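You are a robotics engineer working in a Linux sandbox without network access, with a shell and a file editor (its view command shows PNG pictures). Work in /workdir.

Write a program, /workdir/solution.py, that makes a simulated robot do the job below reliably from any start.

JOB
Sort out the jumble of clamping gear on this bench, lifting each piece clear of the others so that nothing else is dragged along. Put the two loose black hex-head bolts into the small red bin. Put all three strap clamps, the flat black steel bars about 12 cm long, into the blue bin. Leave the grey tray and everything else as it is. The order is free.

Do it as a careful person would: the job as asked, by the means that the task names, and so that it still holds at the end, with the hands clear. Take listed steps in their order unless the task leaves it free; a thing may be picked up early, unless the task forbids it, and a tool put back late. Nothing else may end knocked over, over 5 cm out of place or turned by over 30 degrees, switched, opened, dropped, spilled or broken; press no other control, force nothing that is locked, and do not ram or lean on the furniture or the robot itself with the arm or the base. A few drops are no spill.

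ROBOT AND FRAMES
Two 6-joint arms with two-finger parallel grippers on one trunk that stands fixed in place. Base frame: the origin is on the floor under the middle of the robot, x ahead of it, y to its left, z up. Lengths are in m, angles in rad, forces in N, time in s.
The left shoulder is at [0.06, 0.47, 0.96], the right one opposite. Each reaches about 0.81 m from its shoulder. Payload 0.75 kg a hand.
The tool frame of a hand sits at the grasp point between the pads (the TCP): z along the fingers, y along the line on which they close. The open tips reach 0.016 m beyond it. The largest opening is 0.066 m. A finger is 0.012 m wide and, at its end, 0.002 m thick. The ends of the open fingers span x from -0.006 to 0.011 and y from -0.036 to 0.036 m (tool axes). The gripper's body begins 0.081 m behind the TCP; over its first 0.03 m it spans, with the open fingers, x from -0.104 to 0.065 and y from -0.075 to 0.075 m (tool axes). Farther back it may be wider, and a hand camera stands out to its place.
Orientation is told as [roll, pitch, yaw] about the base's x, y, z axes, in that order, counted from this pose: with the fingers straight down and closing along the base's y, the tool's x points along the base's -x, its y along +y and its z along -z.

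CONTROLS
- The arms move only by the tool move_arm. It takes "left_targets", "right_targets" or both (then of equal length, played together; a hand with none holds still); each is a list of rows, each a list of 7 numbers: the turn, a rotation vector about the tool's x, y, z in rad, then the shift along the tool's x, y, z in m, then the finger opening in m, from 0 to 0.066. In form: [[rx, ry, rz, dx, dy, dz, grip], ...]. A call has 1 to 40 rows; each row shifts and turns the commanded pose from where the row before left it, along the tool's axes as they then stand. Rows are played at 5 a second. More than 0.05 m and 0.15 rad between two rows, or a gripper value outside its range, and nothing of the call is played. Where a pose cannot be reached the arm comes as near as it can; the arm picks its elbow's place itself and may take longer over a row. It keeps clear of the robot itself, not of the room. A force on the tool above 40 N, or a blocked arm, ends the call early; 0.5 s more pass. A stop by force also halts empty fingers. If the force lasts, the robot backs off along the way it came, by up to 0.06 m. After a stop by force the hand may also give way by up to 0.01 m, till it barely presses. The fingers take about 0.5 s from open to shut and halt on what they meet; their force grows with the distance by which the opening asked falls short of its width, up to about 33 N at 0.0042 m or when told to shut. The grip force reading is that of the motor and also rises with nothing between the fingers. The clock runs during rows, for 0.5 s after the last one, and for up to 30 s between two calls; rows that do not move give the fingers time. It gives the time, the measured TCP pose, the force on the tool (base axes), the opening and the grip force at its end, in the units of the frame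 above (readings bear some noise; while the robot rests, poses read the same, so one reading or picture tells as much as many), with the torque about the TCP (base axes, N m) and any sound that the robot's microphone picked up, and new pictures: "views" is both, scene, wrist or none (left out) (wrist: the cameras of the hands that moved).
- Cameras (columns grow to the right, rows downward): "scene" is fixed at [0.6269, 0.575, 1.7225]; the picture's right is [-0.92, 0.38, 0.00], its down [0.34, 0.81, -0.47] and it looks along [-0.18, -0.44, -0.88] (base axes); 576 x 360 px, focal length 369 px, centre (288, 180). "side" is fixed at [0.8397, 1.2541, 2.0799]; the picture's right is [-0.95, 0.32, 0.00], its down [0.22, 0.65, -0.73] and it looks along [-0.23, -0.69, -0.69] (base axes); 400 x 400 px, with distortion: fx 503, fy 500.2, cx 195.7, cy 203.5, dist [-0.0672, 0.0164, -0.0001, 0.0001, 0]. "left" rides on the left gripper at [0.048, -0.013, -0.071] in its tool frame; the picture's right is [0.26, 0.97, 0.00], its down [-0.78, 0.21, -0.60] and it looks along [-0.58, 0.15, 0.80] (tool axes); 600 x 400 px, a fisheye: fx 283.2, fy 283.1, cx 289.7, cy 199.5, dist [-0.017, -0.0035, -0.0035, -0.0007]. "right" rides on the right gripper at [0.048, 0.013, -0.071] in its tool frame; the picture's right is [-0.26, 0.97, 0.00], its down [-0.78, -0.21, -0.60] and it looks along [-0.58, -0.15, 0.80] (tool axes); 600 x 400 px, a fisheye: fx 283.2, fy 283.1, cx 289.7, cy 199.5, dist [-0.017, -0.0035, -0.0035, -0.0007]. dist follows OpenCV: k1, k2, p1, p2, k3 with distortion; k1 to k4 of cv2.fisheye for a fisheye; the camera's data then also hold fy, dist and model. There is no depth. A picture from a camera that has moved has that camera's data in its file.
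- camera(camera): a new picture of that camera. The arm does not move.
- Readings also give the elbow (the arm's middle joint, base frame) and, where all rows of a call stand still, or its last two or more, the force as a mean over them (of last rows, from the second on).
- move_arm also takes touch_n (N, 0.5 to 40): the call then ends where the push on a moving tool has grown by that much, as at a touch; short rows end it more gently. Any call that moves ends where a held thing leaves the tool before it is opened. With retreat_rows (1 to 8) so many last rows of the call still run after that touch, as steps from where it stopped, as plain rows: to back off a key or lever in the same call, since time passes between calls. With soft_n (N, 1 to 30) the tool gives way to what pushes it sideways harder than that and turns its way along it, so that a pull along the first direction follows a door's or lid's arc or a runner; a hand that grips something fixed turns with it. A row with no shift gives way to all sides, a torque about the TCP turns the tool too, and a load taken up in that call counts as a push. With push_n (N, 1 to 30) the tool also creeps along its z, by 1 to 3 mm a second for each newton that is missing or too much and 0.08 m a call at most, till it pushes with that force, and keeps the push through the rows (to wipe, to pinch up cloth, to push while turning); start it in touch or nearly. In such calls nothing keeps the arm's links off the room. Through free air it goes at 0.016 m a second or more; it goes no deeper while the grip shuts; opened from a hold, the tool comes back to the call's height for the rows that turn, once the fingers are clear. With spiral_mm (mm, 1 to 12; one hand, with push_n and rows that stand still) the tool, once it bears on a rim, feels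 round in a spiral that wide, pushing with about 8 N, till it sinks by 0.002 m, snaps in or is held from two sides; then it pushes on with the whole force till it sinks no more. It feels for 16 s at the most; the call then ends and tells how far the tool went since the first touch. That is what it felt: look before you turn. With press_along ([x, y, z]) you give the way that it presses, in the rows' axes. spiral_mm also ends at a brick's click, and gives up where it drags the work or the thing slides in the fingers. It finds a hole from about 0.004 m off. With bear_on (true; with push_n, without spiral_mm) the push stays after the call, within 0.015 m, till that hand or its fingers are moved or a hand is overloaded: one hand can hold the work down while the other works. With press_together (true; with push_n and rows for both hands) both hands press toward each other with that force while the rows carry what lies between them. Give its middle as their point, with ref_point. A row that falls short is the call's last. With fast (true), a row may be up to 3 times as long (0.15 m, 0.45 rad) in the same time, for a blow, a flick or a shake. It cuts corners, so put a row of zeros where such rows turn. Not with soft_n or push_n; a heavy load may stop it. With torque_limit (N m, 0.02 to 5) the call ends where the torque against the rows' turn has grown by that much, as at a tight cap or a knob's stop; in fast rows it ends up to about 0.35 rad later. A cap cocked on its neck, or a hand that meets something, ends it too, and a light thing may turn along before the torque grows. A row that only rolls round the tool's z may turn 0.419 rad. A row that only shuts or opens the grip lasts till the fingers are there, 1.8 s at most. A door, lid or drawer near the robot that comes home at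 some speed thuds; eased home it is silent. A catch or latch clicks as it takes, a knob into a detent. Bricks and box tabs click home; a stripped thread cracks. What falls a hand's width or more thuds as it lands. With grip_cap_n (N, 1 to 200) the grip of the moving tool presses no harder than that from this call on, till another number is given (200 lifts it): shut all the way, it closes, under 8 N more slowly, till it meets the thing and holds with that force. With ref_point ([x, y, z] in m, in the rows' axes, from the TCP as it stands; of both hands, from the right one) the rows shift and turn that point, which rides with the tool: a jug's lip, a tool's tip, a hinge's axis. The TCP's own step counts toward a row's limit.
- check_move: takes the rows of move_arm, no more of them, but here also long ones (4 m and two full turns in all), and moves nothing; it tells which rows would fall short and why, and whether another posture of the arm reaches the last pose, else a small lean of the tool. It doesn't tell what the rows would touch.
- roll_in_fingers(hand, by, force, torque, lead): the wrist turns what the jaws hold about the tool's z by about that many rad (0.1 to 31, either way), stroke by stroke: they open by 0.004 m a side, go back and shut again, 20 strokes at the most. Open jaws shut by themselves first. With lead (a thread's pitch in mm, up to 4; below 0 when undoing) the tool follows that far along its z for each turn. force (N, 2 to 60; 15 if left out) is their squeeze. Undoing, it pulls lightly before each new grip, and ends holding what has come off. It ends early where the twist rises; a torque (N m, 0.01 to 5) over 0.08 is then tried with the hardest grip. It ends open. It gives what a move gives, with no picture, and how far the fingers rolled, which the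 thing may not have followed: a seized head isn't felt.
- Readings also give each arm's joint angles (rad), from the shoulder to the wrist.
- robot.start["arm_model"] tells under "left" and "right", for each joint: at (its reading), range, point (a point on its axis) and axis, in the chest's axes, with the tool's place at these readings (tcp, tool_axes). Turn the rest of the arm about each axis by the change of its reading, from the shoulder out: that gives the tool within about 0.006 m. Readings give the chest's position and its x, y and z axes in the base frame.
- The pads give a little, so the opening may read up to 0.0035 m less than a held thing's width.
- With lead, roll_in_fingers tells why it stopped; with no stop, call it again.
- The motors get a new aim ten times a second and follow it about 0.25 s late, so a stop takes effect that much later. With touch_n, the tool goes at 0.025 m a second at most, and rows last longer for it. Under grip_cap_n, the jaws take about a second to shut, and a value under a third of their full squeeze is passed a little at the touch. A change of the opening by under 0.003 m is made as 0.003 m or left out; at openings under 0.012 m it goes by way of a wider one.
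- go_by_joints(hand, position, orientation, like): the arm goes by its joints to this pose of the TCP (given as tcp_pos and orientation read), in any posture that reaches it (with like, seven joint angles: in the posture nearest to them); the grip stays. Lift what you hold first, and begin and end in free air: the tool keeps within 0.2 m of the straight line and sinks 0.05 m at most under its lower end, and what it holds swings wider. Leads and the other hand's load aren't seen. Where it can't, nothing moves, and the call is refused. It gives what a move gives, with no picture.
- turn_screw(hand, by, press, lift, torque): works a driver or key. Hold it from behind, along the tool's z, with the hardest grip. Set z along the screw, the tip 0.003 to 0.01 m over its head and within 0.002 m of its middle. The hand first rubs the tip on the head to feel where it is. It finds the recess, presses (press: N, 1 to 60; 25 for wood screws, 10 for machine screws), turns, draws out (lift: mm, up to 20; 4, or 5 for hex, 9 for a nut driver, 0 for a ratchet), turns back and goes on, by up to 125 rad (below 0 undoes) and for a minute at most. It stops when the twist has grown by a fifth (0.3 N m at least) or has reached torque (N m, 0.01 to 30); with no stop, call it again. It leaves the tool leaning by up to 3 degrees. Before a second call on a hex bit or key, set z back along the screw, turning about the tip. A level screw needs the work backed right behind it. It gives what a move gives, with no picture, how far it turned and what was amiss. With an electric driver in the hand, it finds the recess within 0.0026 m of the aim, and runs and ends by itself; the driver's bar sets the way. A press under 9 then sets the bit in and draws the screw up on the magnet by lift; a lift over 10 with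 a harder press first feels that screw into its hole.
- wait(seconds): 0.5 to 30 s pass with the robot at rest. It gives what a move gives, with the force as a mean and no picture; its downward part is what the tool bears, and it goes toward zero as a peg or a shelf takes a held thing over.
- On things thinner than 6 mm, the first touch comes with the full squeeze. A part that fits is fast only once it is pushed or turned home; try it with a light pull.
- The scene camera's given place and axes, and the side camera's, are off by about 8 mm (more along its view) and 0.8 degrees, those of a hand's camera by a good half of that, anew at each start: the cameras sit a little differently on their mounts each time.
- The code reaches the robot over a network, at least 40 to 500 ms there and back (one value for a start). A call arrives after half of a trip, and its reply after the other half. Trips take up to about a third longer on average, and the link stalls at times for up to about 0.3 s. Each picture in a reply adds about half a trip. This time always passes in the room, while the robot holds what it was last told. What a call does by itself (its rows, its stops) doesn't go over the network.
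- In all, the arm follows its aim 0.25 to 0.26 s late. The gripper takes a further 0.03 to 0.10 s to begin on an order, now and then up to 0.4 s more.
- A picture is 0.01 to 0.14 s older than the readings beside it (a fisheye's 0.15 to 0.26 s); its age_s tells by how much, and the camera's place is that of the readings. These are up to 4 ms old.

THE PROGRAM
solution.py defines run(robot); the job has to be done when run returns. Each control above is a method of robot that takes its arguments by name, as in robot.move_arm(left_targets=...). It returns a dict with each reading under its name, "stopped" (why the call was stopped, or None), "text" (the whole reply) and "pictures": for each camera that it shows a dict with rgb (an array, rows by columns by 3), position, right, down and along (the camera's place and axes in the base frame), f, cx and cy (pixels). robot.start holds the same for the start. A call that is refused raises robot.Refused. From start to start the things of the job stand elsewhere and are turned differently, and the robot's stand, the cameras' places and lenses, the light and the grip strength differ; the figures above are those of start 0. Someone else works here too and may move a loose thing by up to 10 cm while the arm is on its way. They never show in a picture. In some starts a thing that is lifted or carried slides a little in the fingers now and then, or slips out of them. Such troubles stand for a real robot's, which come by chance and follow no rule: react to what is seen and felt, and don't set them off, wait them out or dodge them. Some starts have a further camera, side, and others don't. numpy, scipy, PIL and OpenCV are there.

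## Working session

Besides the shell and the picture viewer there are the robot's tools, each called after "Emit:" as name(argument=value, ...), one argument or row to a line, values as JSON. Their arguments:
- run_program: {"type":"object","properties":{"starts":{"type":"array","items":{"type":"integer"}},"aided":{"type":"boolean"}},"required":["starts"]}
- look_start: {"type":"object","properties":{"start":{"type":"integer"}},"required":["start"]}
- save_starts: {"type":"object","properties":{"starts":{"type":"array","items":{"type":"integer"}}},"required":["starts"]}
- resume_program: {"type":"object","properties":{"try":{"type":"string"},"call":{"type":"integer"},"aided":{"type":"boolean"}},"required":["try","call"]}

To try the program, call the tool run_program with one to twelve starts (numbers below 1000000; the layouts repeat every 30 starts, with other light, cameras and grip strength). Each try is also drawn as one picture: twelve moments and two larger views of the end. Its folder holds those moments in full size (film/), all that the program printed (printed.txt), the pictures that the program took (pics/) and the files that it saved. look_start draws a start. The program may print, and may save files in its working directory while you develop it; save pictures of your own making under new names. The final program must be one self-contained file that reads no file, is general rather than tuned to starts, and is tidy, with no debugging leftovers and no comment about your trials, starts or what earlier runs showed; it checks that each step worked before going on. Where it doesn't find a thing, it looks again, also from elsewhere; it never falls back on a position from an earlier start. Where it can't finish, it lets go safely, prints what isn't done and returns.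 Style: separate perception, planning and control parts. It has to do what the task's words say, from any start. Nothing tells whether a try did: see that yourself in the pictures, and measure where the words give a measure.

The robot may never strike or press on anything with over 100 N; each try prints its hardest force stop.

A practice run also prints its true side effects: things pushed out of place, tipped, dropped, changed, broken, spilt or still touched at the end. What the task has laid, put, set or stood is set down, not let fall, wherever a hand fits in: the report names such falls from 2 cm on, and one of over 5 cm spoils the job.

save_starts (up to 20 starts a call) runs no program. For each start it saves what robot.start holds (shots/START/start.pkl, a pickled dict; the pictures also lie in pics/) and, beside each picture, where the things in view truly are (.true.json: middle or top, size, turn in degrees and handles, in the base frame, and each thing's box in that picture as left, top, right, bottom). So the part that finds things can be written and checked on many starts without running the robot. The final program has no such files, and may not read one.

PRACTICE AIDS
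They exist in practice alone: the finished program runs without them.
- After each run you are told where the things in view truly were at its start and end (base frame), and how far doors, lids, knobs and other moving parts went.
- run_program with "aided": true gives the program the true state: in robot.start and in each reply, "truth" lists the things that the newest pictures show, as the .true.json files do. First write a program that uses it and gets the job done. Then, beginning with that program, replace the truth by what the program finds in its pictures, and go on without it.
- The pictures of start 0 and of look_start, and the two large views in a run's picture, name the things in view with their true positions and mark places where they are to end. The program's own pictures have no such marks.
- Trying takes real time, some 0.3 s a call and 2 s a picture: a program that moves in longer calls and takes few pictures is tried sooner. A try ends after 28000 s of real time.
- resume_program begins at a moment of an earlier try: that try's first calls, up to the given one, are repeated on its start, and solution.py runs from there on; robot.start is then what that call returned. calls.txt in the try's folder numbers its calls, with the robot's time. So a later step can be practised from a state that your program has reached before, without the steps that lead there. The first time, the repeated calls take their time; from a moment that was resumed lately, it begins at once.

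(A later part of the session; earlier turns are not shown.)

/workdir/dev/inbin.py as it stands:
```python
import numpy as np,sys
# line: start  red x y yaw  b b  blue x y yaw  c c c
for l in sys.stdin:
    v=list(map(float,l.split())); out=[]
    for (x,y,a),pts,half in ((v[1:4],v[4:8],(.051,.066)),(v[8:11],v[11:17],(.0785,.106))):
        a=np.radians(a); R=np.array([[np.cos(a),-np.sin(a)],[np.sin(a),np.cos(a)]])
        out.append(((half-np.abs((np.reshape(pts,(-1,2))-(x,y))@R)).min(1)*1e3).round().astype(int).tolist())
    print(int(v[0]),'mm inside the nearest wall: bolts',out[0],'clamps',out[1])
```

```bash
cd /workdir; python3 dev/inbin.py <<'E'
305 .347 -.194 113 .328 -.195 .369 -.184 .594 .275 -85 .548 .265 .621 .274 .574 .27
335 .348 -.196 113 .371 -.186 .339 -.201 .592 .275 -85 .615 .275 .574 .268 .533 .266
365 .347 -.194 115 .329 -.198 .373 -.188 .594 .275 -85 .62 .271 .579 .269 .535 .261
287 .423 -.387 -99 .399 -.381 .444 -.386 .688 .198 47 .704 .243 .667 .217 .654 .182
288 .504 -.376 137 .525 -.355 .495 -.386 .704 .228 138 .72 .243 .667 .176 .696 .21
289 .45 -.237 169 .457 -.211 .454 -.253 .681 .21 166 .698 .269 .687 .224 .679 .187
E
ls runs/063_start365/pics | grep png | tr '\n' ' ' | sed 's/.png//g'; cd dev; export OMP_NUM_THREADS=1; timeout 560 python3 z21.py 063_start365 200 2>&1 | cut -c1-200 | head -70
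```

```text
305 mm inside the nearest wall: bolts [44, 42] clamps [59, 75, 75]
335 mm inside the nearest wall: bolts [41, 50] clamps [76, 73, 46]
365 mm inside the nearest wall: bolts [47, 40] clamps [72, 74, 46]
287 mm inside the nearest wall: bolts [41, 45] clamps [35, 78, 44]
288 mm inside the nearest wall: bolts [36, 51] clamps [77, 43, 72]
289 mm inside the nearest wall: bolts [39, 44] clamps [45, 76, 75]
000_left 000_right 000_scene 000_side 008_right 010_right 015_left 017_left 022_left 025_left 029_left 030_left 031_left 033_left 034_left 035_left 036_left 040_left 042_left 044_left 055_left 059_left 061_left 065_left 068_left 070_left 082_left 085_left 087_left 091_left 093_left 096_left 105_left 109_left 111_left 125_left 127_left 131_left 135_left 137_left 146_left 151_right 153_right 157_right 160_right 162_right 172_right 175_right 177_right 181_right 183_right 192_right 008_right off 3 mm 0.02 
010_right off 6 mm 0.01 
  take [334  73 796] 88
015_left off 3 mm 0.02 
017_left off 1 mm 0.03 
022_left off 3 mm 0.02 
  carry 0.0 [ 1  0 14] 15.2 [574 271 804] 113 | bin [592 275 776] 4 beam [ 384 -102  776] -119 ['[317 147 796] 0', '[270  73 796] 89']
025_left off 4 mm 0.02 
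  carry 0.0 [-2  0 14] 37.1 [562 309 797] 164 | bin [592 275 776] 4 beam [ 384 -102  776] -119 ['[317 148 796] 0', '[270  73 796] 89']
029_left off 3 mm 0.02 
  carry 0.0 [-5  1 23] None | bin [592 275 776] 4 beam [ 384 -102  776] -119 ['[317 148 796] 0', '[270  73 796] 89']
  carry 0.005 [-5  1 23] None | bin [592 275 776] 4 beam [ 384 -102  776] -119 ['[317 148 796] 0', '[270  73 796] 89']
  carry 0.009 [-5  1 23] 25.9 [532 268 797] 104 | bin [592 275 776] 4 beam [ 384 -102  776] -119 ['[317 148 796] 0', '[270  73 796] 89']
030_left off 42 mm 1.07 
  carry 0.0 [-6  1 23] None | bin [592 275 776] 4 beam [ 384 -102  776] -119 ['[317 148 796] 0', '[270  73 796] 89']
  carry 0.005 [-6  1 23] None | bin [592 275 776] 4 beam [ 384 -102  776] -119 ['[317 148 796] 0', '[270  73 796] 89']
  carry 0.009 [-6  1 23] None | bin [592 275 776] 4 beam [ 384 -102  776] -119 ['[317 148 796] 0', '[270  73 796] 89']
Setback: there is no way into the blue bin
031_left off 0 mm 0.00 
  carry 0.0 [-6  1 23] None | bin [592 276 776] 4 beam [ 384 -102  776] -119 ['[317 148 796] 0', '[270  73 796] 89']
  carry 0.005 [-6  1 23] None | bin [592 276 776] 4 beam [ 384 -102  776] -119 ['[317 148 796] 0', '[270  73 796] 89']
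  carry 0.009 [-6  1 23] None | bin [592 276 776] 4 beam [ 384 -102  776] -119 ['[317 148 796] 0', '[270  73 796] 89']
Setback: there is no way into the blue bin
033_left off 0 mm 0.00 
  carry 0.0 [-6  1 23] None | bin [592 275 776] 4 beam [ 384 -102  776] -119 ['[317 148 796] 0', '[270  73 796] 89']
  carry 0.005 [-6  1 23] None | bin [592 275 776] 4 beam [ 384 -102  776] -119 ['[317 148 796] 0', '[270  73 796] 89']
  carry 0.009 [-6  1 23] None | bin [592 275 776] 4 beam [ 384 -102  776] -119 ['[317 148 796] 0', '[270  73 796] 89']
Setback: there is no way into the blue bin
034_left off 0 mm 0.00 
  carry 0.0 [-6  1 23] None | bin [592 275 776] 4 beam [ 384 -102  776] -119 ['[317 148 796] 0', '[270  73 796] 89']
  carry 0.005 [-6  1 23] None | bin [592 275 776] 4 beam [ 384 -102  776] -119 ['[317 148 796] 0', '[270  73 796] 89']
  carry 0.009 [-6  1 23] None | bin [592 275 776] 4 beam [ 384 -102  776] -119 ['[317 148 796] 0', '[270  73 796] 89']
Setback: there is no way into the blue bin
035_left off 0 mm 0.00 
  carry 0.0 [-6  1 23] None | bin [592 275 776] 4 beam [ 384 -102  776] -119 ['[317 148 796] 0', '[270  73 796] 89']
  carry 0.005 [-6  1 23] None | bin [592 275 776] 4 beam [ 384 -102  776] -119 ['[317 148 796] 0', '[270  73 796] 89']
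  carry 0.009 [-6  1 23] None | bin [592 275 776] 4 beam [ 384 -102  776] -119 ['[317 148 796] 0', '[270  73 796] 89']
Setback: there is no way into the blue bin
036_left off 0 mm 0.00 
  carry 0.0 [-6  1 23] None | bin [592 275 776] 4 beam [ 384 -102  776] -119 ['[317 148 796] 0', '[270  73 796] 89']
  carry 0.005 [-6  1 23] None | bin [592 275 776] 4 beam [ 384 -102  776] -119 ['[317 148 796] 0', '[270  73 796] 89']
  carry 0.009 [-6  1 23] None | bin [592 275 776] 4 beam [ 384 -102  776] -119 ['[317 148 796] 0', '[270  73 796] 89']
Setback: there is no way into the blue bin
040_left off 180 mm 0.97 
  carry 0.0 [-6  1 23] 3.4 [318  67 797] -109 | bin [588 273 776] 4 beam [ 384 -102  776] -119 ['[317 148 796] 0', '[270  73 796] 89']
042_left off 177 mm 0.81 
  carry 0.0 [-7  1 23] 2.9 [318  67 797] -109 | bin [588 273 776] 4 beam [ 384 -102  776] -119 ['[317 148 796] 0', '[270  73 796] 89']
044_left off 3 mm 0.01 
  carry 0.0 [-5  0 22] 1.8 [318  67 797] -109 | bin [589 274 776] 4 beam [ 384 -102  776] -119 ['[317 148 796] 0', '[270  73 796] 89']
055_left off 7 mm 0.02 
  take [319  71 797] -110
059_left off 6 mm 0.02 
061_left off 2 mm 0.01 
065_left off 4 mm 0.01 
  carry 0.0 [ 1  0 14] 15.7 [569 275 797] -75 | bin [590 274 776] 4 beam [ 384 -102  776] -119 ['[317 148 796] 0', '[270  72 796] 89']
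068_left off 3 mm 0.02 
  carry 0.0 [ 2  0 14] 12.8 [571 275 801] -85 | bin [591 274 776] 4 beam [ 384 -102  776] -119 ['[317 148 796] 0', '[269  72 796] 89']
070_left off 8 mm 0.16 
  carry 0.0 [ 2  0 14] 11.7 [571 275 802] -76 | bin [591 275 776] 4 beam [ 384 -102  776] -119 ['[317 148 796] 0', '[269  72 796] 89']
082_left off 11 mm 0.20 
  carry 0.0 [-4  1 29] 15.4 [567 275 797] -85 | bin [587 275 776] 4 beam [ 384 -102  776] -119 ['[317 148 796] 0', '[270  72 796] 89']
085_left off 333 mm 0.34 
  carry 0.0 [-8  1 33] 22.3 [615 277 797] 4 | bin [588 274 776] 4 beam [ 384 -102  776] -119 ['[317 148 796] 0', '[270  72 796] 89']
087_left off 264 mm 3.06 
  carry 0.0 [ 0 -1 40] 19.7 [585 274 797] 4 | bin [588 274 776] 4 beam [ 384 -102  776] -119 ['[317 148 796] 0', '[270  72 796] 89']
091_left off 308 mm 2.61 
  carry 0.0 [ 0  0 39] 20.3 [613 301 797] 14 | bin [588 274 776] 4 beam [ 384 -102  776] -119 ['[317 148 796] 0', '[270  72 796] 89']
Setback: the hand did not get over the blue bin
093_left off 101 mm 2.50 
  carry 0.0 [ 0  0 39] 19.5 [612 313 797] 24 | bin [588 274 776] 4 beam [ 384 -102  776] -119 ['[317 148 796] 0', '[270  72 796] 89']
```

```bash
cd /workdir && md5sum solution.py dev/safe_062.py && wc -l solution.py && python3 -m py_compile solution.py && grep -nE "open\(|np\.load|pickle|imwrite|\.save\(|truth" solution.py | head
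```

```text
ca6694a30ef8d3ed3c841daa7ab0562b  solution.py
ca6694a30ef8d3ed3c841daa7ab0562b  dev/safe_062.py
2529 solution.py
```

Emit:
run_program(
  starts=[290,291,292,293,294,295],
)

```text
start 290: the program ran to its end; ended at 388 s after 133 calls; force stops 0; side effects: none; picture: runs/064_start290/film.png
truly, at the start (base frame, m): long hex bolt middle [0.425, -0.085, 0.791], turned -120.0 degrees; reject bin middle [0.417, -0.258, 0.806], turned 19.0 degrees; long hex bolt middle [0.488, -0.08, 0.791], turned -70.0 degrees; strap clamp middle [0.474, 0.097, 0.799], turned 180.0 degrees; parts bin middle [0.588, 0.293, 0.812], turned -3.0 degrees; strap clamp middle [0.425, 0.024, 0.799], turned -90.0 degrees; strap clamp middle [0.488, 0.024, 0.799], turned -90.0 degrees; first bench front tapping arm lower bar middle [0.343, 0.0, 1.335], turned to -0.0 degrees (shut 9.0, open -56.0); first bench front tapping arm gas spring rod middle [0.504, -0.016, 1.283], turned to -0.0 degrees (shut -80.0, open 80.0); report tray middle [0.455, -0.01, 0.793], turned -90.0 degrees; first bench front tapping arm elbow middle [0.559, -0.105, 1.24], turned to -0.0 degrees (shut -64.0, open 236.0); empty tap holder middle [0.445, 0.39, 0.813], turned 180.0 degrees; first bench front tapping arm gas spring middle [0.413, 0.029, 1.385], slid to -0.0 (shut -0.12, open 0.12); empty tap holder middle [0.04, 0.149, 1.273], turned -180.0 degrees; first bench front tapping arm upper bar middle [0.347, -0.001, 1.431], turned to -0.0 degrees (shut -61.0, open 14.0); first bench front tapping arm chuck middle [0.04, 0.149, 1.31], turned to -0.0 degrees (shut 0.0, open 360.0)
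truly, at the end (base frame, m): long hex bolt middle [0.425, -0.274, 0.791], turned -169.0 degrees; reject bin middle [0.417, -0.258, 0.806], turned 19.0 degrees; long hex bolt middle [0.413, -0.238, 0.791], turned 0.0 degrees; strap clamp middle [0.546, 0.299, 0.799], turned -94.0 degrees; parts bin middle [0.586, 0.293, 0.812], turned -4.0 degrees; strap clamp middle [0.635, 0.319, 0.799], turned -92.0 degrees; strap clamp middle [0.588, 0.261, 0.799], turned -93.0 degrees; empty tap holder middle [0.445, 0.39, 0.813], turned 180.0 degrees; setting block middle [0.675, -0.34, 0.802], turned -132.0 degrees; first bench rear tapping arm housing middle [0.67, -0.57, 1.095], turned to 0.0 degrees (shut -110.0, open 110.0); shop rag middle [0.667, -0.209, 0.789], its own corners [[0.706, -0.14, 0.787], [0.62, -0.192, 0.777], [0.695, -0.28, 0.777], [0.611, -0.197, 0.777]], 40% lying open; first bench front tapping arm housing middle [0.707, 0.145, 1.095], turned to 0.0 degrees (shut -110.0, open 110.0); first bench rear tapping arm power switch middle [0.768, -0.449, 1.19], turned to 0.0 degrees (shut 0.0, open 90.0); adjustable wrench middle [0.787, -0.177, 0.784], turned -140.0 degrees; first bench front tapping arm power switch middle [0.783, 0.28, 1.19], turned to 0.0 degrees (shut 0.0, open 90.0); report tray middle [0.456, -0.01, 0.793], turned -90.0 degrees
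truly, parts that move: first bench front tapping arm lower bar turns from 9 (shut) to -56 (open) degrees: -0 at the start, -0 to -0 on the way, -0 at the end; first bench front tapping arm gas spring rod turns from -80 (shut) to 80 (open) degrees: -0 at the start, -0 to -0 on the way, -0 at the end; first bench front tapping arm elbow turns from -64 (shut) to 236 (open) degrees: -0 at the start, -0 to -0 on the way, -0 at the end; first bench front tapping arm gas spring slides from -120 (shut) to 120 (open) mm: -0 at the start, -0 to -0 on the way, -0 at the end; first bench front tapping arm upper bar turns from -61 (shut) to 14 (open) degrees: -0 at the start, -0 to -0 on the way, -0 at the end; first bench front tapping arm chuck turns from 0 (shut) to 360 (open) degrees: -0 at the start, -0 to -0 on the way, -0 at the end; first bench rear tapping arm housing turns from -110 (shut) to 110 (open) degrees: 0 at the start, 0 to 0 on the way, 0 at the end; first bench front tapping arm housing turns from -110 (shut) to 110 (open) degrees: 0 at the start, 0 to 0 on the way, 0 at the end

start 291: the program ran to its end; ended at 321 s after 134 calls; force stops 0; side effects: none; picture: runs/064_start291/film.png
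truly, at the start (base frame, m): long hex bolt middle [0.425, -0.085, 0.791], turned -120.0 degrees; reject bin middle [0.399, -0.297, 0.806], turned -148.0 degrees; long hex bolt middle [0.488, -0.08, 0.791], turned -70.0 degrees; strap clamp middle [0.474, 0.097, 0.799], turned 180.0 degrees; parts bin middle [0.597, 0.337, 0.812], turned 87.0 degrees; strap clamp middle [0.425, 0.024, 0.799], turned -90.0 degrees; strap clamp middle [0.488, 0.024, 0.799], turned -90.0 degrees; first bench front tapping arm elbow middle [0.559, -0.105, 1.24], turned to -0.0 degrees (shut -64.0, open 236.0); first bench front tapping arm gas spring rod middle [0.504, -0.016, 1.283], turned to -0.0 degrees (shut -80.0, open 80.0); first bench front tapping arm lower bar middle [0.343, 0.0, 1.335], turned to -0.0 degrees (shut 9.0, open -56.0); report tray middle [0.455, -0.01, 0.793], turned -90.0 degrees; empty tap holder middle [0.04, 0.148, 1.273], turned 180.0 degrees; first bench front tapping arm gas spring middle [0.413, 0.029, 1.385], slid to -0.0 (shut -0.12, open 0.12); first bench front tapping arm chuck middle [0.04, 0.148, 1.31], turned to -0.0 degrees (shut 0.0, open 360.0); empty tap holder middle [0.445, 0.39, 0.813], turned 180.0 degrees; first bench front tapping arm housing middle [0.707, 0.145, 1.095], turned to 0.0 degrees (shut -110.0, open 110.0)
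truly, at the end (base frame, m): long hex bolt middle [0.414, -0.315, 0.792], turned -138.0 degrees; reject bin middle [0.399, -0.298, 0.806], turned -148.0 degrees; long hex bolt middle [0.39, -0.281, 0.792], turned 23.0 degrees; strap clamp middle [0.533, 0.345, 0.799], turned -75.0 degrees; parts bin middle [0.597, 0.337, 0.812], turned 87.0 degrees; strap clamp middle [0.585, 0.331, 0.799], turned -84.0 degrees; strap clamp middle [0.617, 0.331, 0.799], turned -85.0 degrees; empty tap holder middle [0.445, 0.39, 0.813], turned 180.0 degrees; setting block middle [0.675, -0.34, 0.802], turned -132.0 degrees; first bench rear tapping arm housing middle [0.67, -0.57, 1.095], turned to 0.0 degrees (shut -110.0, open 110.0); shop rag middle [0.667, -0.209, 0.789], its own corners [[0.706, -0.14, 0.787], [0.62, -0.193, 0.777], [0.695, -0.281, 0.777], [0.611, -0.198, 0.777]], 40% lying open; first bench front tapping arm housing middle [0.707, 0.145, 1.095], turned to 0.0 degrees (shut -110.0, open 110.0); first bench rear tapping arm power switch middle [0.767, -0.45, 1.19], turned to 0.0 degrees (shut 0.0, open 90.0); adjustable wrench middle [0.787, -0.177, 0.784], turned -140.0 degrees; first bench front tapping arm power switch middle [0.783, 0.28, 1.19], turned to 0.0 degrees (shut 0.0, open 90.0); report tray middle [0.455, -0.01, 0.793], turned -90.0 degrees
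truly, parts that move: first bench front tapping arm elbow turns from -64 (shut) to 236 (open) degrees: -0 at the start, -0 to -0 on the way, -0 at the end; first bench front tapping arm gas spring rod turns from -80 (shut) to 80 (open) degrees: -0 at the start, -0 to -0 on the way, -0 at the end; first bench front tapping arm lower bar turns from 9 (shut) to -56 (open) degrees: -0 at the start, -0 to -0 on the way, -0 at the end; first bench front tapping arm gas spring slides from -120 (shut) to 120 (open) mm: -0 at the start, -0 to -0 on the way, -0 at the end; first bench front tapping arm chuck turns from 0 (shut) to 360 (open) degrees: -0 at the start, -0 to -0 on the way, -0 at the end; first bench front tapping arm housing turns from -110 (shut) to 110 (open) degrees: 0 at the start, 0 to 0 on the way, 0 at the end; first bench rear tapping arm housing turns from -110 (shut) to 110 (open) degrees: 0 at the start, 0 to 0 on the way, 0 at the end; first bench right drawer slides from 0 (shut) to 380 (open) mm: 0 at the start, 0 to 0 on the way, 0 at the end

start 292: the program ran to its end; ended at 364 s after 134 calls; force stops 0; side effects: none; picture: runs/064_start292/film.png
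truly, at the start (base frame, m): long hex bolt middle [0.375, -0.035, 0.791], turned -120.0 degrees; reject bin middle [0.369, -0.274, 0.806], turned -133.0 degrees; long hex bolt middle [0.438, -0.03, 0.791], turned -70.0 degrees; strap clamp middle [0.424, 0.147, 0.799], turned 180.0 degrees; parts bin middle [0.601, 0.325, 0.812], turned -32.0 degrees; strap clamp middle [0.375, 0.074, 0.799], turned -90.0 degrees; strap clamp middle [0.438, 0.074, 0.799], turned -90.0 degrees; first bench front tapping arm elbow middle [0.509, -0.055, 1.24], turned to -0.0 degrees (shut -64.0, open 236.0); first bench front tapping arm housing middle [0.657, 0.195, 1.095], turned to 0.0 degrees (shut -110.0, open 110.0); report tray middle [0.405, 0.04, 0.793], turned -90.0 degrees; empty tap holder middle [0.395, 0.44, 0.813], turned 180.0 degrees; first bench front tapping arm gas spring rod middle [0.454, 0.034, 1.283], turned to -0.0 degrees (shut -80.0, open 80.0); first bench front tapping arm lower bar middle [0.293, 0.05, 1.335], turned to -0.0 degrees (shut 9.0, open -56.0); first bench front tapping arm power switch middle [0.734, 0.33, 1.19], turned to 0.0 degrees (shut 0.0, open 90.0); shop rag middle [0.617, -0.159, 0.789], its own corners [[0.656, -0.09, 0.787], [0.57, -0.143, 0.777], [0.645, -0.231, 0.777], [0.561, -0.148, 0.777]], 40% lying open; first bench front tapping arm gas spring middle [0.363, 0.079, 1.385], slid to -0.0 (shut -0.12, open 0.12)
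truly, at the end (base frame, m): long hex bolt middle [0.352, -0.257, 0.792], turned 37.0 degrees; reject bin middle [0.369, -0.275, 0.806], turned -132.0 degrees; long hex bolt middle [0.386, -0.286, 0.792], turned -121.0 degrees; strap clamp middle [0.595, 0.305, 0.799], turned -53.0 degrees; parts bin middle [0.601, 0.325, 0.812], turned -32.0 degrees; strap clamp middle [0.571, 0.271, 0.799], turned -52.0 degrees; strap clamp middle [0.614, 0.341, 0.799], turned -53.0 degrees; empty tap holder middle [0.395, 0.44, 0.813], turned 180.0 degrees; setting block middle [0.625, -0.29, 0.802], turned -132.0 degrees; first bench rear tapping arm housing middle [0.62, -0.52, 1.095], turned to 0.0 degrees (shut -110.0, open 110.0); shop rag middle [0.617, -0.159, 0.789], its own corners [[0.656, -0.09, 0.787], [0.57, -0.143, 0.777], [0.645, -0.231, 0.777], [0.561, -0.148, 0.777]], 40% lying open; first bench front tapping arm housing middle [0.657, 0.195, 1.095], turned to 0.0 degrees (shut -110.0, open 110.0); first bench front tapping arm power switch middle [0.734, 0.33, 1.19], turned to 0.0 degrees (shut 0.0, open 90.0); first bench rear tapping arm power switch middle [0.717, -0.4, 1.19], turned to 0.0 degrees (shut 0.0, open 90.0); first bench left drawer middle [0.45, 0.266, 0.602], slid to 0.0 (shut 0.0, open 0.38); first bench right drawer middle [0.45, -0.166, 0.602], slid to 0.0 (shut 0.0, open 0.38)
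truly, parts that move: first bench front tapping arm elbow turns from -64 (shut) to 236 (open) degrees: -0 at the start, -0 to -0 on the way, -0 at the end; first bench front tapping arm housing turns from -110 (shut) to 110 (open) degrees: 0 at the start, 0 to 0 on the way, 0 at the end; first bench front tapping arm gas spring rod turns from -80 (shut) to 80 (open) degrees: -0 at the start, -0 to -0 on the way, -0 at the end; first bench front tapping arm lower bar turns from 9 (shut) to -56 (open) degrees: -0 at the start, -0 to -0 on the way, -0 at the end; first bench front tapping arm power switch turns from 0 (shut) to 90 (open) degrees: 0 at the start, 0 to 0 on the way, 0 at the end; first bench front tapping arm gas spring slides from -120 (shut) to 120 (open) mm: -0 at the start, -0 to -0 on the way, -0 at the end; first bench rear tapping arm housing turns from -110 (shut) to 110 (open) degrees: 0 at the start, 0 to 0 on the way, 0 at the end; first bench rear tapping arm power switch turns from 0 (shut) to 90 (open) degrees: 0 at the start, 0 to 0 on the way, 0 at the end

start 293: the program ran to its end; ended at 352 s after 135 calls; force stops 0; side effects: none; picture: runs/064_start293/film.png
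truly, at the start (base frame, m): long hex bolt middle [0.425, -0.135, 0.791], turned -120.0 degrees; reject bin middle [0.418, -0.419, 0.806], turned 126.0 degrees; long hex bolt middle [0.488, -0.13, 0.791], turned -70.0 degrees; strap clamp middle [0.474, 0.047, 0.799], turned 180.0 degrees; parts bin middle [0.655, 0.259, 0.812], turned 2.0 degrees; strap clamp middle [0.425, -0.026, 0.799], turned -90.0 degrees; strap clamp middle [0.488, -0.026, 0.799], turned -90.0 degrees; report tray middle [0.455, -0.06, 0.793], turned -90.0 degrees; empty tap holder middle [0.04, 0.099, 1.273], turned -180.0 degrees; first bench front tapping arm lower bar middle [0.343, -0.05, 1.335], turned to -0.0 degrees (shut 9.0, open -56.0); first bench front tapping arm gas spring rod middle [0.504, -0.066, 1.283], turned to -0.0 degrees (shut -80.0, open 80.0); first bench front tapping arm elbow middle [0.559, -0.155, 1.24], turned to -0.0 degrees (shut -64.0, open 236.0); first bench front tapping arm chuck middle [0.04, 0.099, 1.31], turned to -0.0 degrees (shut 0.0, open 360.0); first bench front tapping arm gas spring middle [0.413, -0.021, 1.385], slid to -0.0 (shut -0.12, open 0.12); first bench front tapping arm upper bar middle [0.347, -0.051, 1.431], turned to -0.0 degrees (shut -61.0, open 14.0); empty tap holder middle [0.445, 0.34, 0.813], turned 180.0 degrees
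truly, at the end (base frame, m): long hex bolt middle [0.404, -0.429, 0.792], turned 145.0 degrees; reject bin middle [0.418, -0.419, 0.806], turned 126.0 degrees; long hex bolt middle [0.433, -0.406, 0.792], turned -53.0 degrees; strap clamp middle [0.657, 0.199, 0.799], turned 174.0 degrees; parts bin middle [0.656, 0.259, 0.812], turned 3.0 degrees; strap clamp middle [0.695, 0.292, 0.799], turned -66.0 degrees; strap clamp middle [0.65, 0.279, 0.799], turned -63.0 degrees; empty tap holder middle [0.445, 0.34, 0.813], turned 180.0 degrees; setting block middle [0.675, -0.39, 0.802], turned -132.0 degrees; shop rag middle [0.667, -0.259, 0.789], its own corners [[0.706, -0.19, 0.787], [0.62, -0.242, 0.777], [0.695, -0.33, 0.777], [0.611, -0.247, 0.777]], 40% lying open; first bench rear tapping arm housing middle [0.67, -0.62, 1.095], turned to 0.0 degrees (shut -110.0, open 110.0); first bench right drawer middle [0.5, -0.266, 0.602], slid to 0.0 (shut 0.0, open 0.38); report tray middle [0.456, -0.061, 0.793], turned -90.0 degrees; adjustable wrench middle [0.787, -0.227, 0.784], turned -140.0 degrees; first bench front tapping arm elbow middle [0.559, -0.155, 1.24], turned to -0.0 degrees (shut -64.0, open 236.0); first bench rear tapping arm power switch middle [0.768, -0.499, 1.19], turned to 0.0 degrees (shut 0.0, open 90.0)
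truly, parts that move: first bench front tapping arm lower bar turns from 9 (shut) to -56 (open) degrees: -0 at the start, -0 to -0 on the way, -0 at the end; first bench front tapping arm gas spring rod turns from -80 (shut) to 80 (open) degrees: -0 at the start, -0 to -0 on the way, -0 at the end; first bench front tapping arm elbow turns from -64 (shut) to 236 (open) degrees: -0 at the start, -0 to -0 on the way, -0 at the end; first bench front tapping arm chuck turns from 0 (shut) to 360 (open) degrees: -0 at the start, -0 to -0 on the way, -0 at the end; first bench front tapping arm gas spring slides from -120 (shut) to 120 (open) mm: -0 at the start, -0 to -0 on the way, -0 at the end; first bench front tapping arm upper bar turns from -61 (shut) to 14 (open) degrees: -0 at the start, -0 to -0 on the way, -0 at the end; first bench rear tapping arm housing turns from -110 (shut) to 110 (open) degrees: 0 at the start, 0 to 0 on the way, 0 at the end; first bench front tapping arm housing turns from -110 (shut) to 110 (open) degrees: 0 at the start, 0 to 0 on the way, 0 at the end

start 294: the program ran to its end; ended at 395 s after 146 calls; force stops 0; side effects: none; picture: runs/064_start294/film.png
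truly, at the start (base frame, m): long hex bolt middle [0.375, -0.085, 0.791], turned -120.0 degrees; reject bin middle [0.417, -0.23, 0.806], turned 176.0 degrees; long hex bolt middle [0.438, -0.08, 0.791], turned -70.0 degrees; strap clamp middle [0.424, 0.097, 0.799], turned 180.0 degrees; parts bin middle [0.6, 0.316, 0.812], turned 44.0 degrees; strap clamp middle [0.375, 0.024, 0.799], turned -90.0 degrees; strap clamp middle [0.438, 0.024, 0.799], turned -90.0 degrees; first bench front tapping arm elbow middle [0.509, -0.105, 1.24], turned to -0.0 degrees (shut -64.0, open 236.0); report tray middle [0.405, -0.01, 0.793], turned -90.0 degrees; first bench front tapping arm gas spring rod middle [0.454, -0.016, 1.283], turned to -0.0 degrees (shut -80.0, open 80.0); first bench front tapping arm lower bar middle [0.293, 0.0, 1.335], turned to -0.0 degrees (shut 9.0, open -56.0); first bench front tapping arm gas spring middle [0.363, 0.029, 1.385], slid to -0.0 (shut -0.12, open 0.12); first bench front tapping arm housing middle [0.657, 0.145, 1.095], turned to 0.0 degrees (shut -110.0, open 110.0); empty tap holder middle [-0.01, 0.149, 1.273], turned 180.0 degrees; first bench front tapping arm upper bar middle [0.297, -0.001, 1.431], turned to -0.0 degrees (shut -61.0, open 14.0); empty tap holder middle [0.395, 0.39, 0.813], turned 180.0 degrees
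truly, at the end (base frame, m): long hex bolt middle [0.423, -0.204, 0.792], turned -171.0 degrees; reject bin middle [0.419, -0.231, 0.806], turned 177.0 degrees; long hex bolt middle [0.42, -0.248, 0.787], turned -162.0 degrees; strap clamp middle [0.648, 0.271, 0.799], turned -145.0 degrees; parts bin middle [0.6, 0.316, 0.812], turned 44.0 degrees; strap clamp middle [0.557, 0.36, 0.799], turned -116.0 degrees; strap clamp middle [0.587, 0.328, 0.799], turned -116.0 degrees; empty tap holder middle [0.395, 0.39, 0.813], turned 180.0 degrees; setting block middle [0.625, -0.34, 0.802], turned -132.0 degrees; shop rag middle [0.617, -0.209, 0.789], its own corners [[0.656, -0.14, 0.787], [0.57, -0.193, 0.777], [0.645, -0.281, 0.777], [0.561, -0.198, 0.777]], 40% lying open; first bench rear tapping arm housing middle [0.62, -0.57, 1.095], turned to 0.0 degrees (shut -110.0, open 110.0); adjustable wrench middle [0.737, -0.177, 0.784], turned -140.0 degrees; first bench right drawer middle [0.45, -0.216, 0.602], slid to 0.0 (shut 0.0, open 0.38); first bench front tapping arm housing middle [0.657, 0.145, 1.095], turned to 0.0 degrees (shut -110.0, open 110.0); report tray middle [0.405, -0.01, 0.793], turned -90.0 degrees; first bench rear tapping arm power switch middle [0.717, -0.45, 1.19], turned to 0.0 degrees (shut 0.0, open 90.0)
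truly, parts that move: first bench front tapping arm elbow turns from -64 (shut) to 236 (open) degrees: -0 at the start, -0 to -0 on the way, -0 at the end; first bench front tapping arm gas spring rod turns from -80 (shut) to 80 (open) degrees: -0 at the start, -0 to -0 on the way, -0 at the end; first bench front tapping arm lower bar turns from 9 (shut) to -56 (open) degrees: -0 at the start, -0 to -0 on the way, -0 at the end; first bench front tapping arm gas spring slides from -120 (shut) to 120 (open) mm: -0 at the start, -0 to -0 on the way, -0 at the end; first bench front tapping arm housing turns from -110 (shut) to 110 (open) degrees: 0 at the start, 0 to 0 on the way, 0 at the end; first bench front tapping arm upper bar turns from -61 (shut) to 14 (open) degrees: -0 at the start, -0 to -0 on the way, -0 at the end; first bench rear tapping arm housing turns from -110 (shut) to 110 (open) degrees: 0 at the start, 0 to 0 on the way, 0 at the end; first bench right drawer slides from 0 (shut) to 380 (open) mm: 0 at the start, 0 to 0 on the way, 0 at the end
Setback: the bolt slipped out

start 295: the program ran to its end; ended at 515 s after 154 calls; force stops 2, the hardest at 40 N; side effects: none; picture: runs/064_start295/film.png
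truly, at the start (base frame, m): long hex bolt middle [0.425, -0.135, 0.791], turned -120.0 degrees; reject bin middle [0.426, -0.398, 0.806], turned 101.0 degrees; long hex bolt middle [0.488, -0.13, 0.791], turned -70.0 degrees; strap clamp middle [0.474, 0.047, 0.799], turned 180.0 degrees; parts bin middle [0.622, 0.265, 0.812], turned 6.0 degrees; strap clamp middle [0.425, -0.026, 0.799], turned -90.0 degrees; strap clamp middle [0.488, -0.026, 0.799], turned -90.0 degrees; first bench front tapping arm lower bar middle [0.343, -0.05, 1.335], turned to -0.0 degrees (shut 9.0, open -56.0); first bench front tapping arm gas spring rod middle [0.504, -0.066, 1.283], turned to -0.0 degrees (shut -80.0, open 80.0); first bench front tapping arm elbow middle [0.559, -0.155, 1.24], turned to -0.0 degrees (shut -64.0, open 236.0); report tray middle [0.455, -0.06, 0.793], turned -90.0 degrees; first bench front tapping arm gas spring middle [0.413, -0.021, 1.385], slid to -0.0 (shut -0.12, open 0.12); empty tap holder middle [0.445, 0.34, 0.813], turned 180.0 degrees; first bench front tapping arm upper bar middle [0.346, -0.051, 1.431], turned to -0.0 degrees (shut -61.0, open 14.0); empty tap holder middle [0.04, 0.098, 1.273], turned 180.0 degrees; first bench front tapping arm chuck middle [0.04, 0.098, 1.31], turned to -0.0 degrees (shut 0.0, open 360.0)
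truly, at the end (base frame, m): long hex bolt middle [0.452, -0.387, 0.792], turned -87.0 degrees; reject bin middle [0.428, -0.395, 0.806], turned 99.0 degrees; long hex bolt middle [0.408, -0.399, 0.792], turned -88.0 degrees; strap clamp middle [0.663, 0.263, 0.799], turned 97.0 degrees; parts bin middle [0.622, 0.265, 0.812], turned 6.0 degrees; strap clamp middle [0.586, 0.229, 0.799], turned -83.0 degrees; strap clamp middle [0.622, 0.264, 0.799], turned -83.0 degrees; empty tap holder middle [0.445, 0.34, 0.813], turned 180.0 degrees; setting block middle [0.675, -0.39, 0.802], turned -132.0 degrees; shop rag middle [0.667, -0.259, 0.789], its own corners [[0.706, -0.19, 0.787], [0.62, -0.243, 0.777], [0.695, -0.331, 0.777], [0.611, -0.248, 0.777]], 40% lying open; first bench rear tapping arm housing middle [0.67, -0.62, 1.095], turned to 0.0 degrees (shut -110.0, open 110.0); report tray middle [0.456, -0.059, 0.793], turned -90.0 degrees; adjustable wrench middle [0.787, -0.227, 0.784], turned -140.0 degrees; first bench rear tapping arm power switch middle [0.767, -0.5, 1.19], turned to 0.0 degrees (shut 0.0, open 90.0); first bench front tapping arm elbow middle [0.559, -0.155, 1.24], turned to -0.0 degrees (shut -64.0, open 236.0); first bench front tapping arm housing middle [0.707, 0.095, 1.095], turned to 0.0 degrees (shut -110.0, open 110.0)
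truly, parts that move: first bench front tapping arm lower bar turns from 9 (shut) to -56 (open) degrees: -0 at the start, -0 to -0 on the way, -0 at the end; first bench front tapping arm gas spring rod turns from -80 (shut) to 80 (open) degrees: -0 at the start, -0 to -0 on the way, -0 at the end; first bench front tapping arm elbow turns from -64 (shut) to 236 (open) degrees: -0 at the start, -0 to -0 on the way, -0 at the end; first bench front tapping arm gas spring slides from -120 (shut) to 120 (open) mm: -0 at the start, -0 to -0 on the way, -0 at the end; first bench front tapping arm upper bar turns from -61 (shut) to 14 (open) degrees: -0 at the start, -0 to -0 on the way, -0 at the end; first bench front tapping arm chuck turns from 0 (shut) to 360 (open) degrees: -0 at the start, -0 to -0 on the way, -0 at the end; first bench rear tapping arm housing turns from -110 (shut) to 110 (open) degrees: 0 at the start, 0 to 0 on the way, 0 at the end; first bench right drawer slides from 0 (shut) to 380 (open) mm: 0 at the start, 0 to 0 on the way, 0 at the end
Setback: the strap clamp slipped out
```

```bash
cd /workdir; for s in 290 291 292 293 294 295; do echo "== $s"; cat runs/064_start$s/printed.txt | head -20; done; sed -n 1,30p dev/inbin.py
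python3 dev/inbin.py <<'E'
290 0.417 -0.258 19 0.425 -0.274 0.413 -0.238 0.586 0.293 -4 0.546 0.299 0.635 0.319 0.588 0.261
291 0.399 -0.298 -148 0.414 -0.315 0.39 -0.281 0.597 0.337 87 0.533 0.345 0.585 0.331 0.617 0.331
292 0.369 -0.275 -132 0.352 -0.257 0.386 -0.286 0.601 0.325 -32 0.595 0.305 0.571 0.271 0.614 0.341
293 0.418 -0.419 126 0.404 -0.429 0.433 -0.406 0.656 0.259 3 0.657 0.199 0.695 0.292 0.65 0.279
294 0.419 -0.231 177 0.423 -0.204 0.42 -0.248 0.6 0.316 44 0.648 0.271 0.557 0.36 0.587 0.328
295 0.428 -0.395 99 0.452 -0.387 0.408 -0.399 0.622 0.265 6 0.663 0.263 0.586 0.229 0.622 0.264
E
```

```text
== 290
== 291
== 292
== 293
== 294
Setback: the bolt slipped out
== 295
Setback: the strap clamp slipped out
import numpy as np,sys
# line: start  red x y yaw  b b  blue x y yaw  c c c
for l in sys.stdin:
    v=list(map(float,l.split())); out=[]
    for (x,y,a),pts,half in ((v[1:4],v[4:8],(.051,.066)),(v[8:11],v[11:17],(.0785,.106))):
        a=np.radians(a); R=np.array([[np.cos(a),-np.sin(a)],[np.sin(a),np.cos(a)]])
        out.append(((half-np.abs((np.reshape(pts,(-1,2))-(x,y))@R)).min(1)*1e3).round().astype(int).tolist())
    print(int(v[0]),'mm inside the nearest wall: bolts',out[0],'clamps',out[1])
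290 mm inside the nearest wall: bolts [48, 46] clamps [38, 31, 74]
291 mm inside the nearest wall: bolts [44, 47] clamps [42, 72, 74]
292 mm inside the nearest wall: bolts [41, 46] clamps [73, 44, 76]
293 mm inside the nearest wall: bolts [49, 46] clamps [46, 38, 74]
294 mm inside the nearest wall: bolts [39, 49] clamps [40, 44, 77]
295 mm inside the nearest wall: bolts [41, 46] clamps [38, 39, 78]
```

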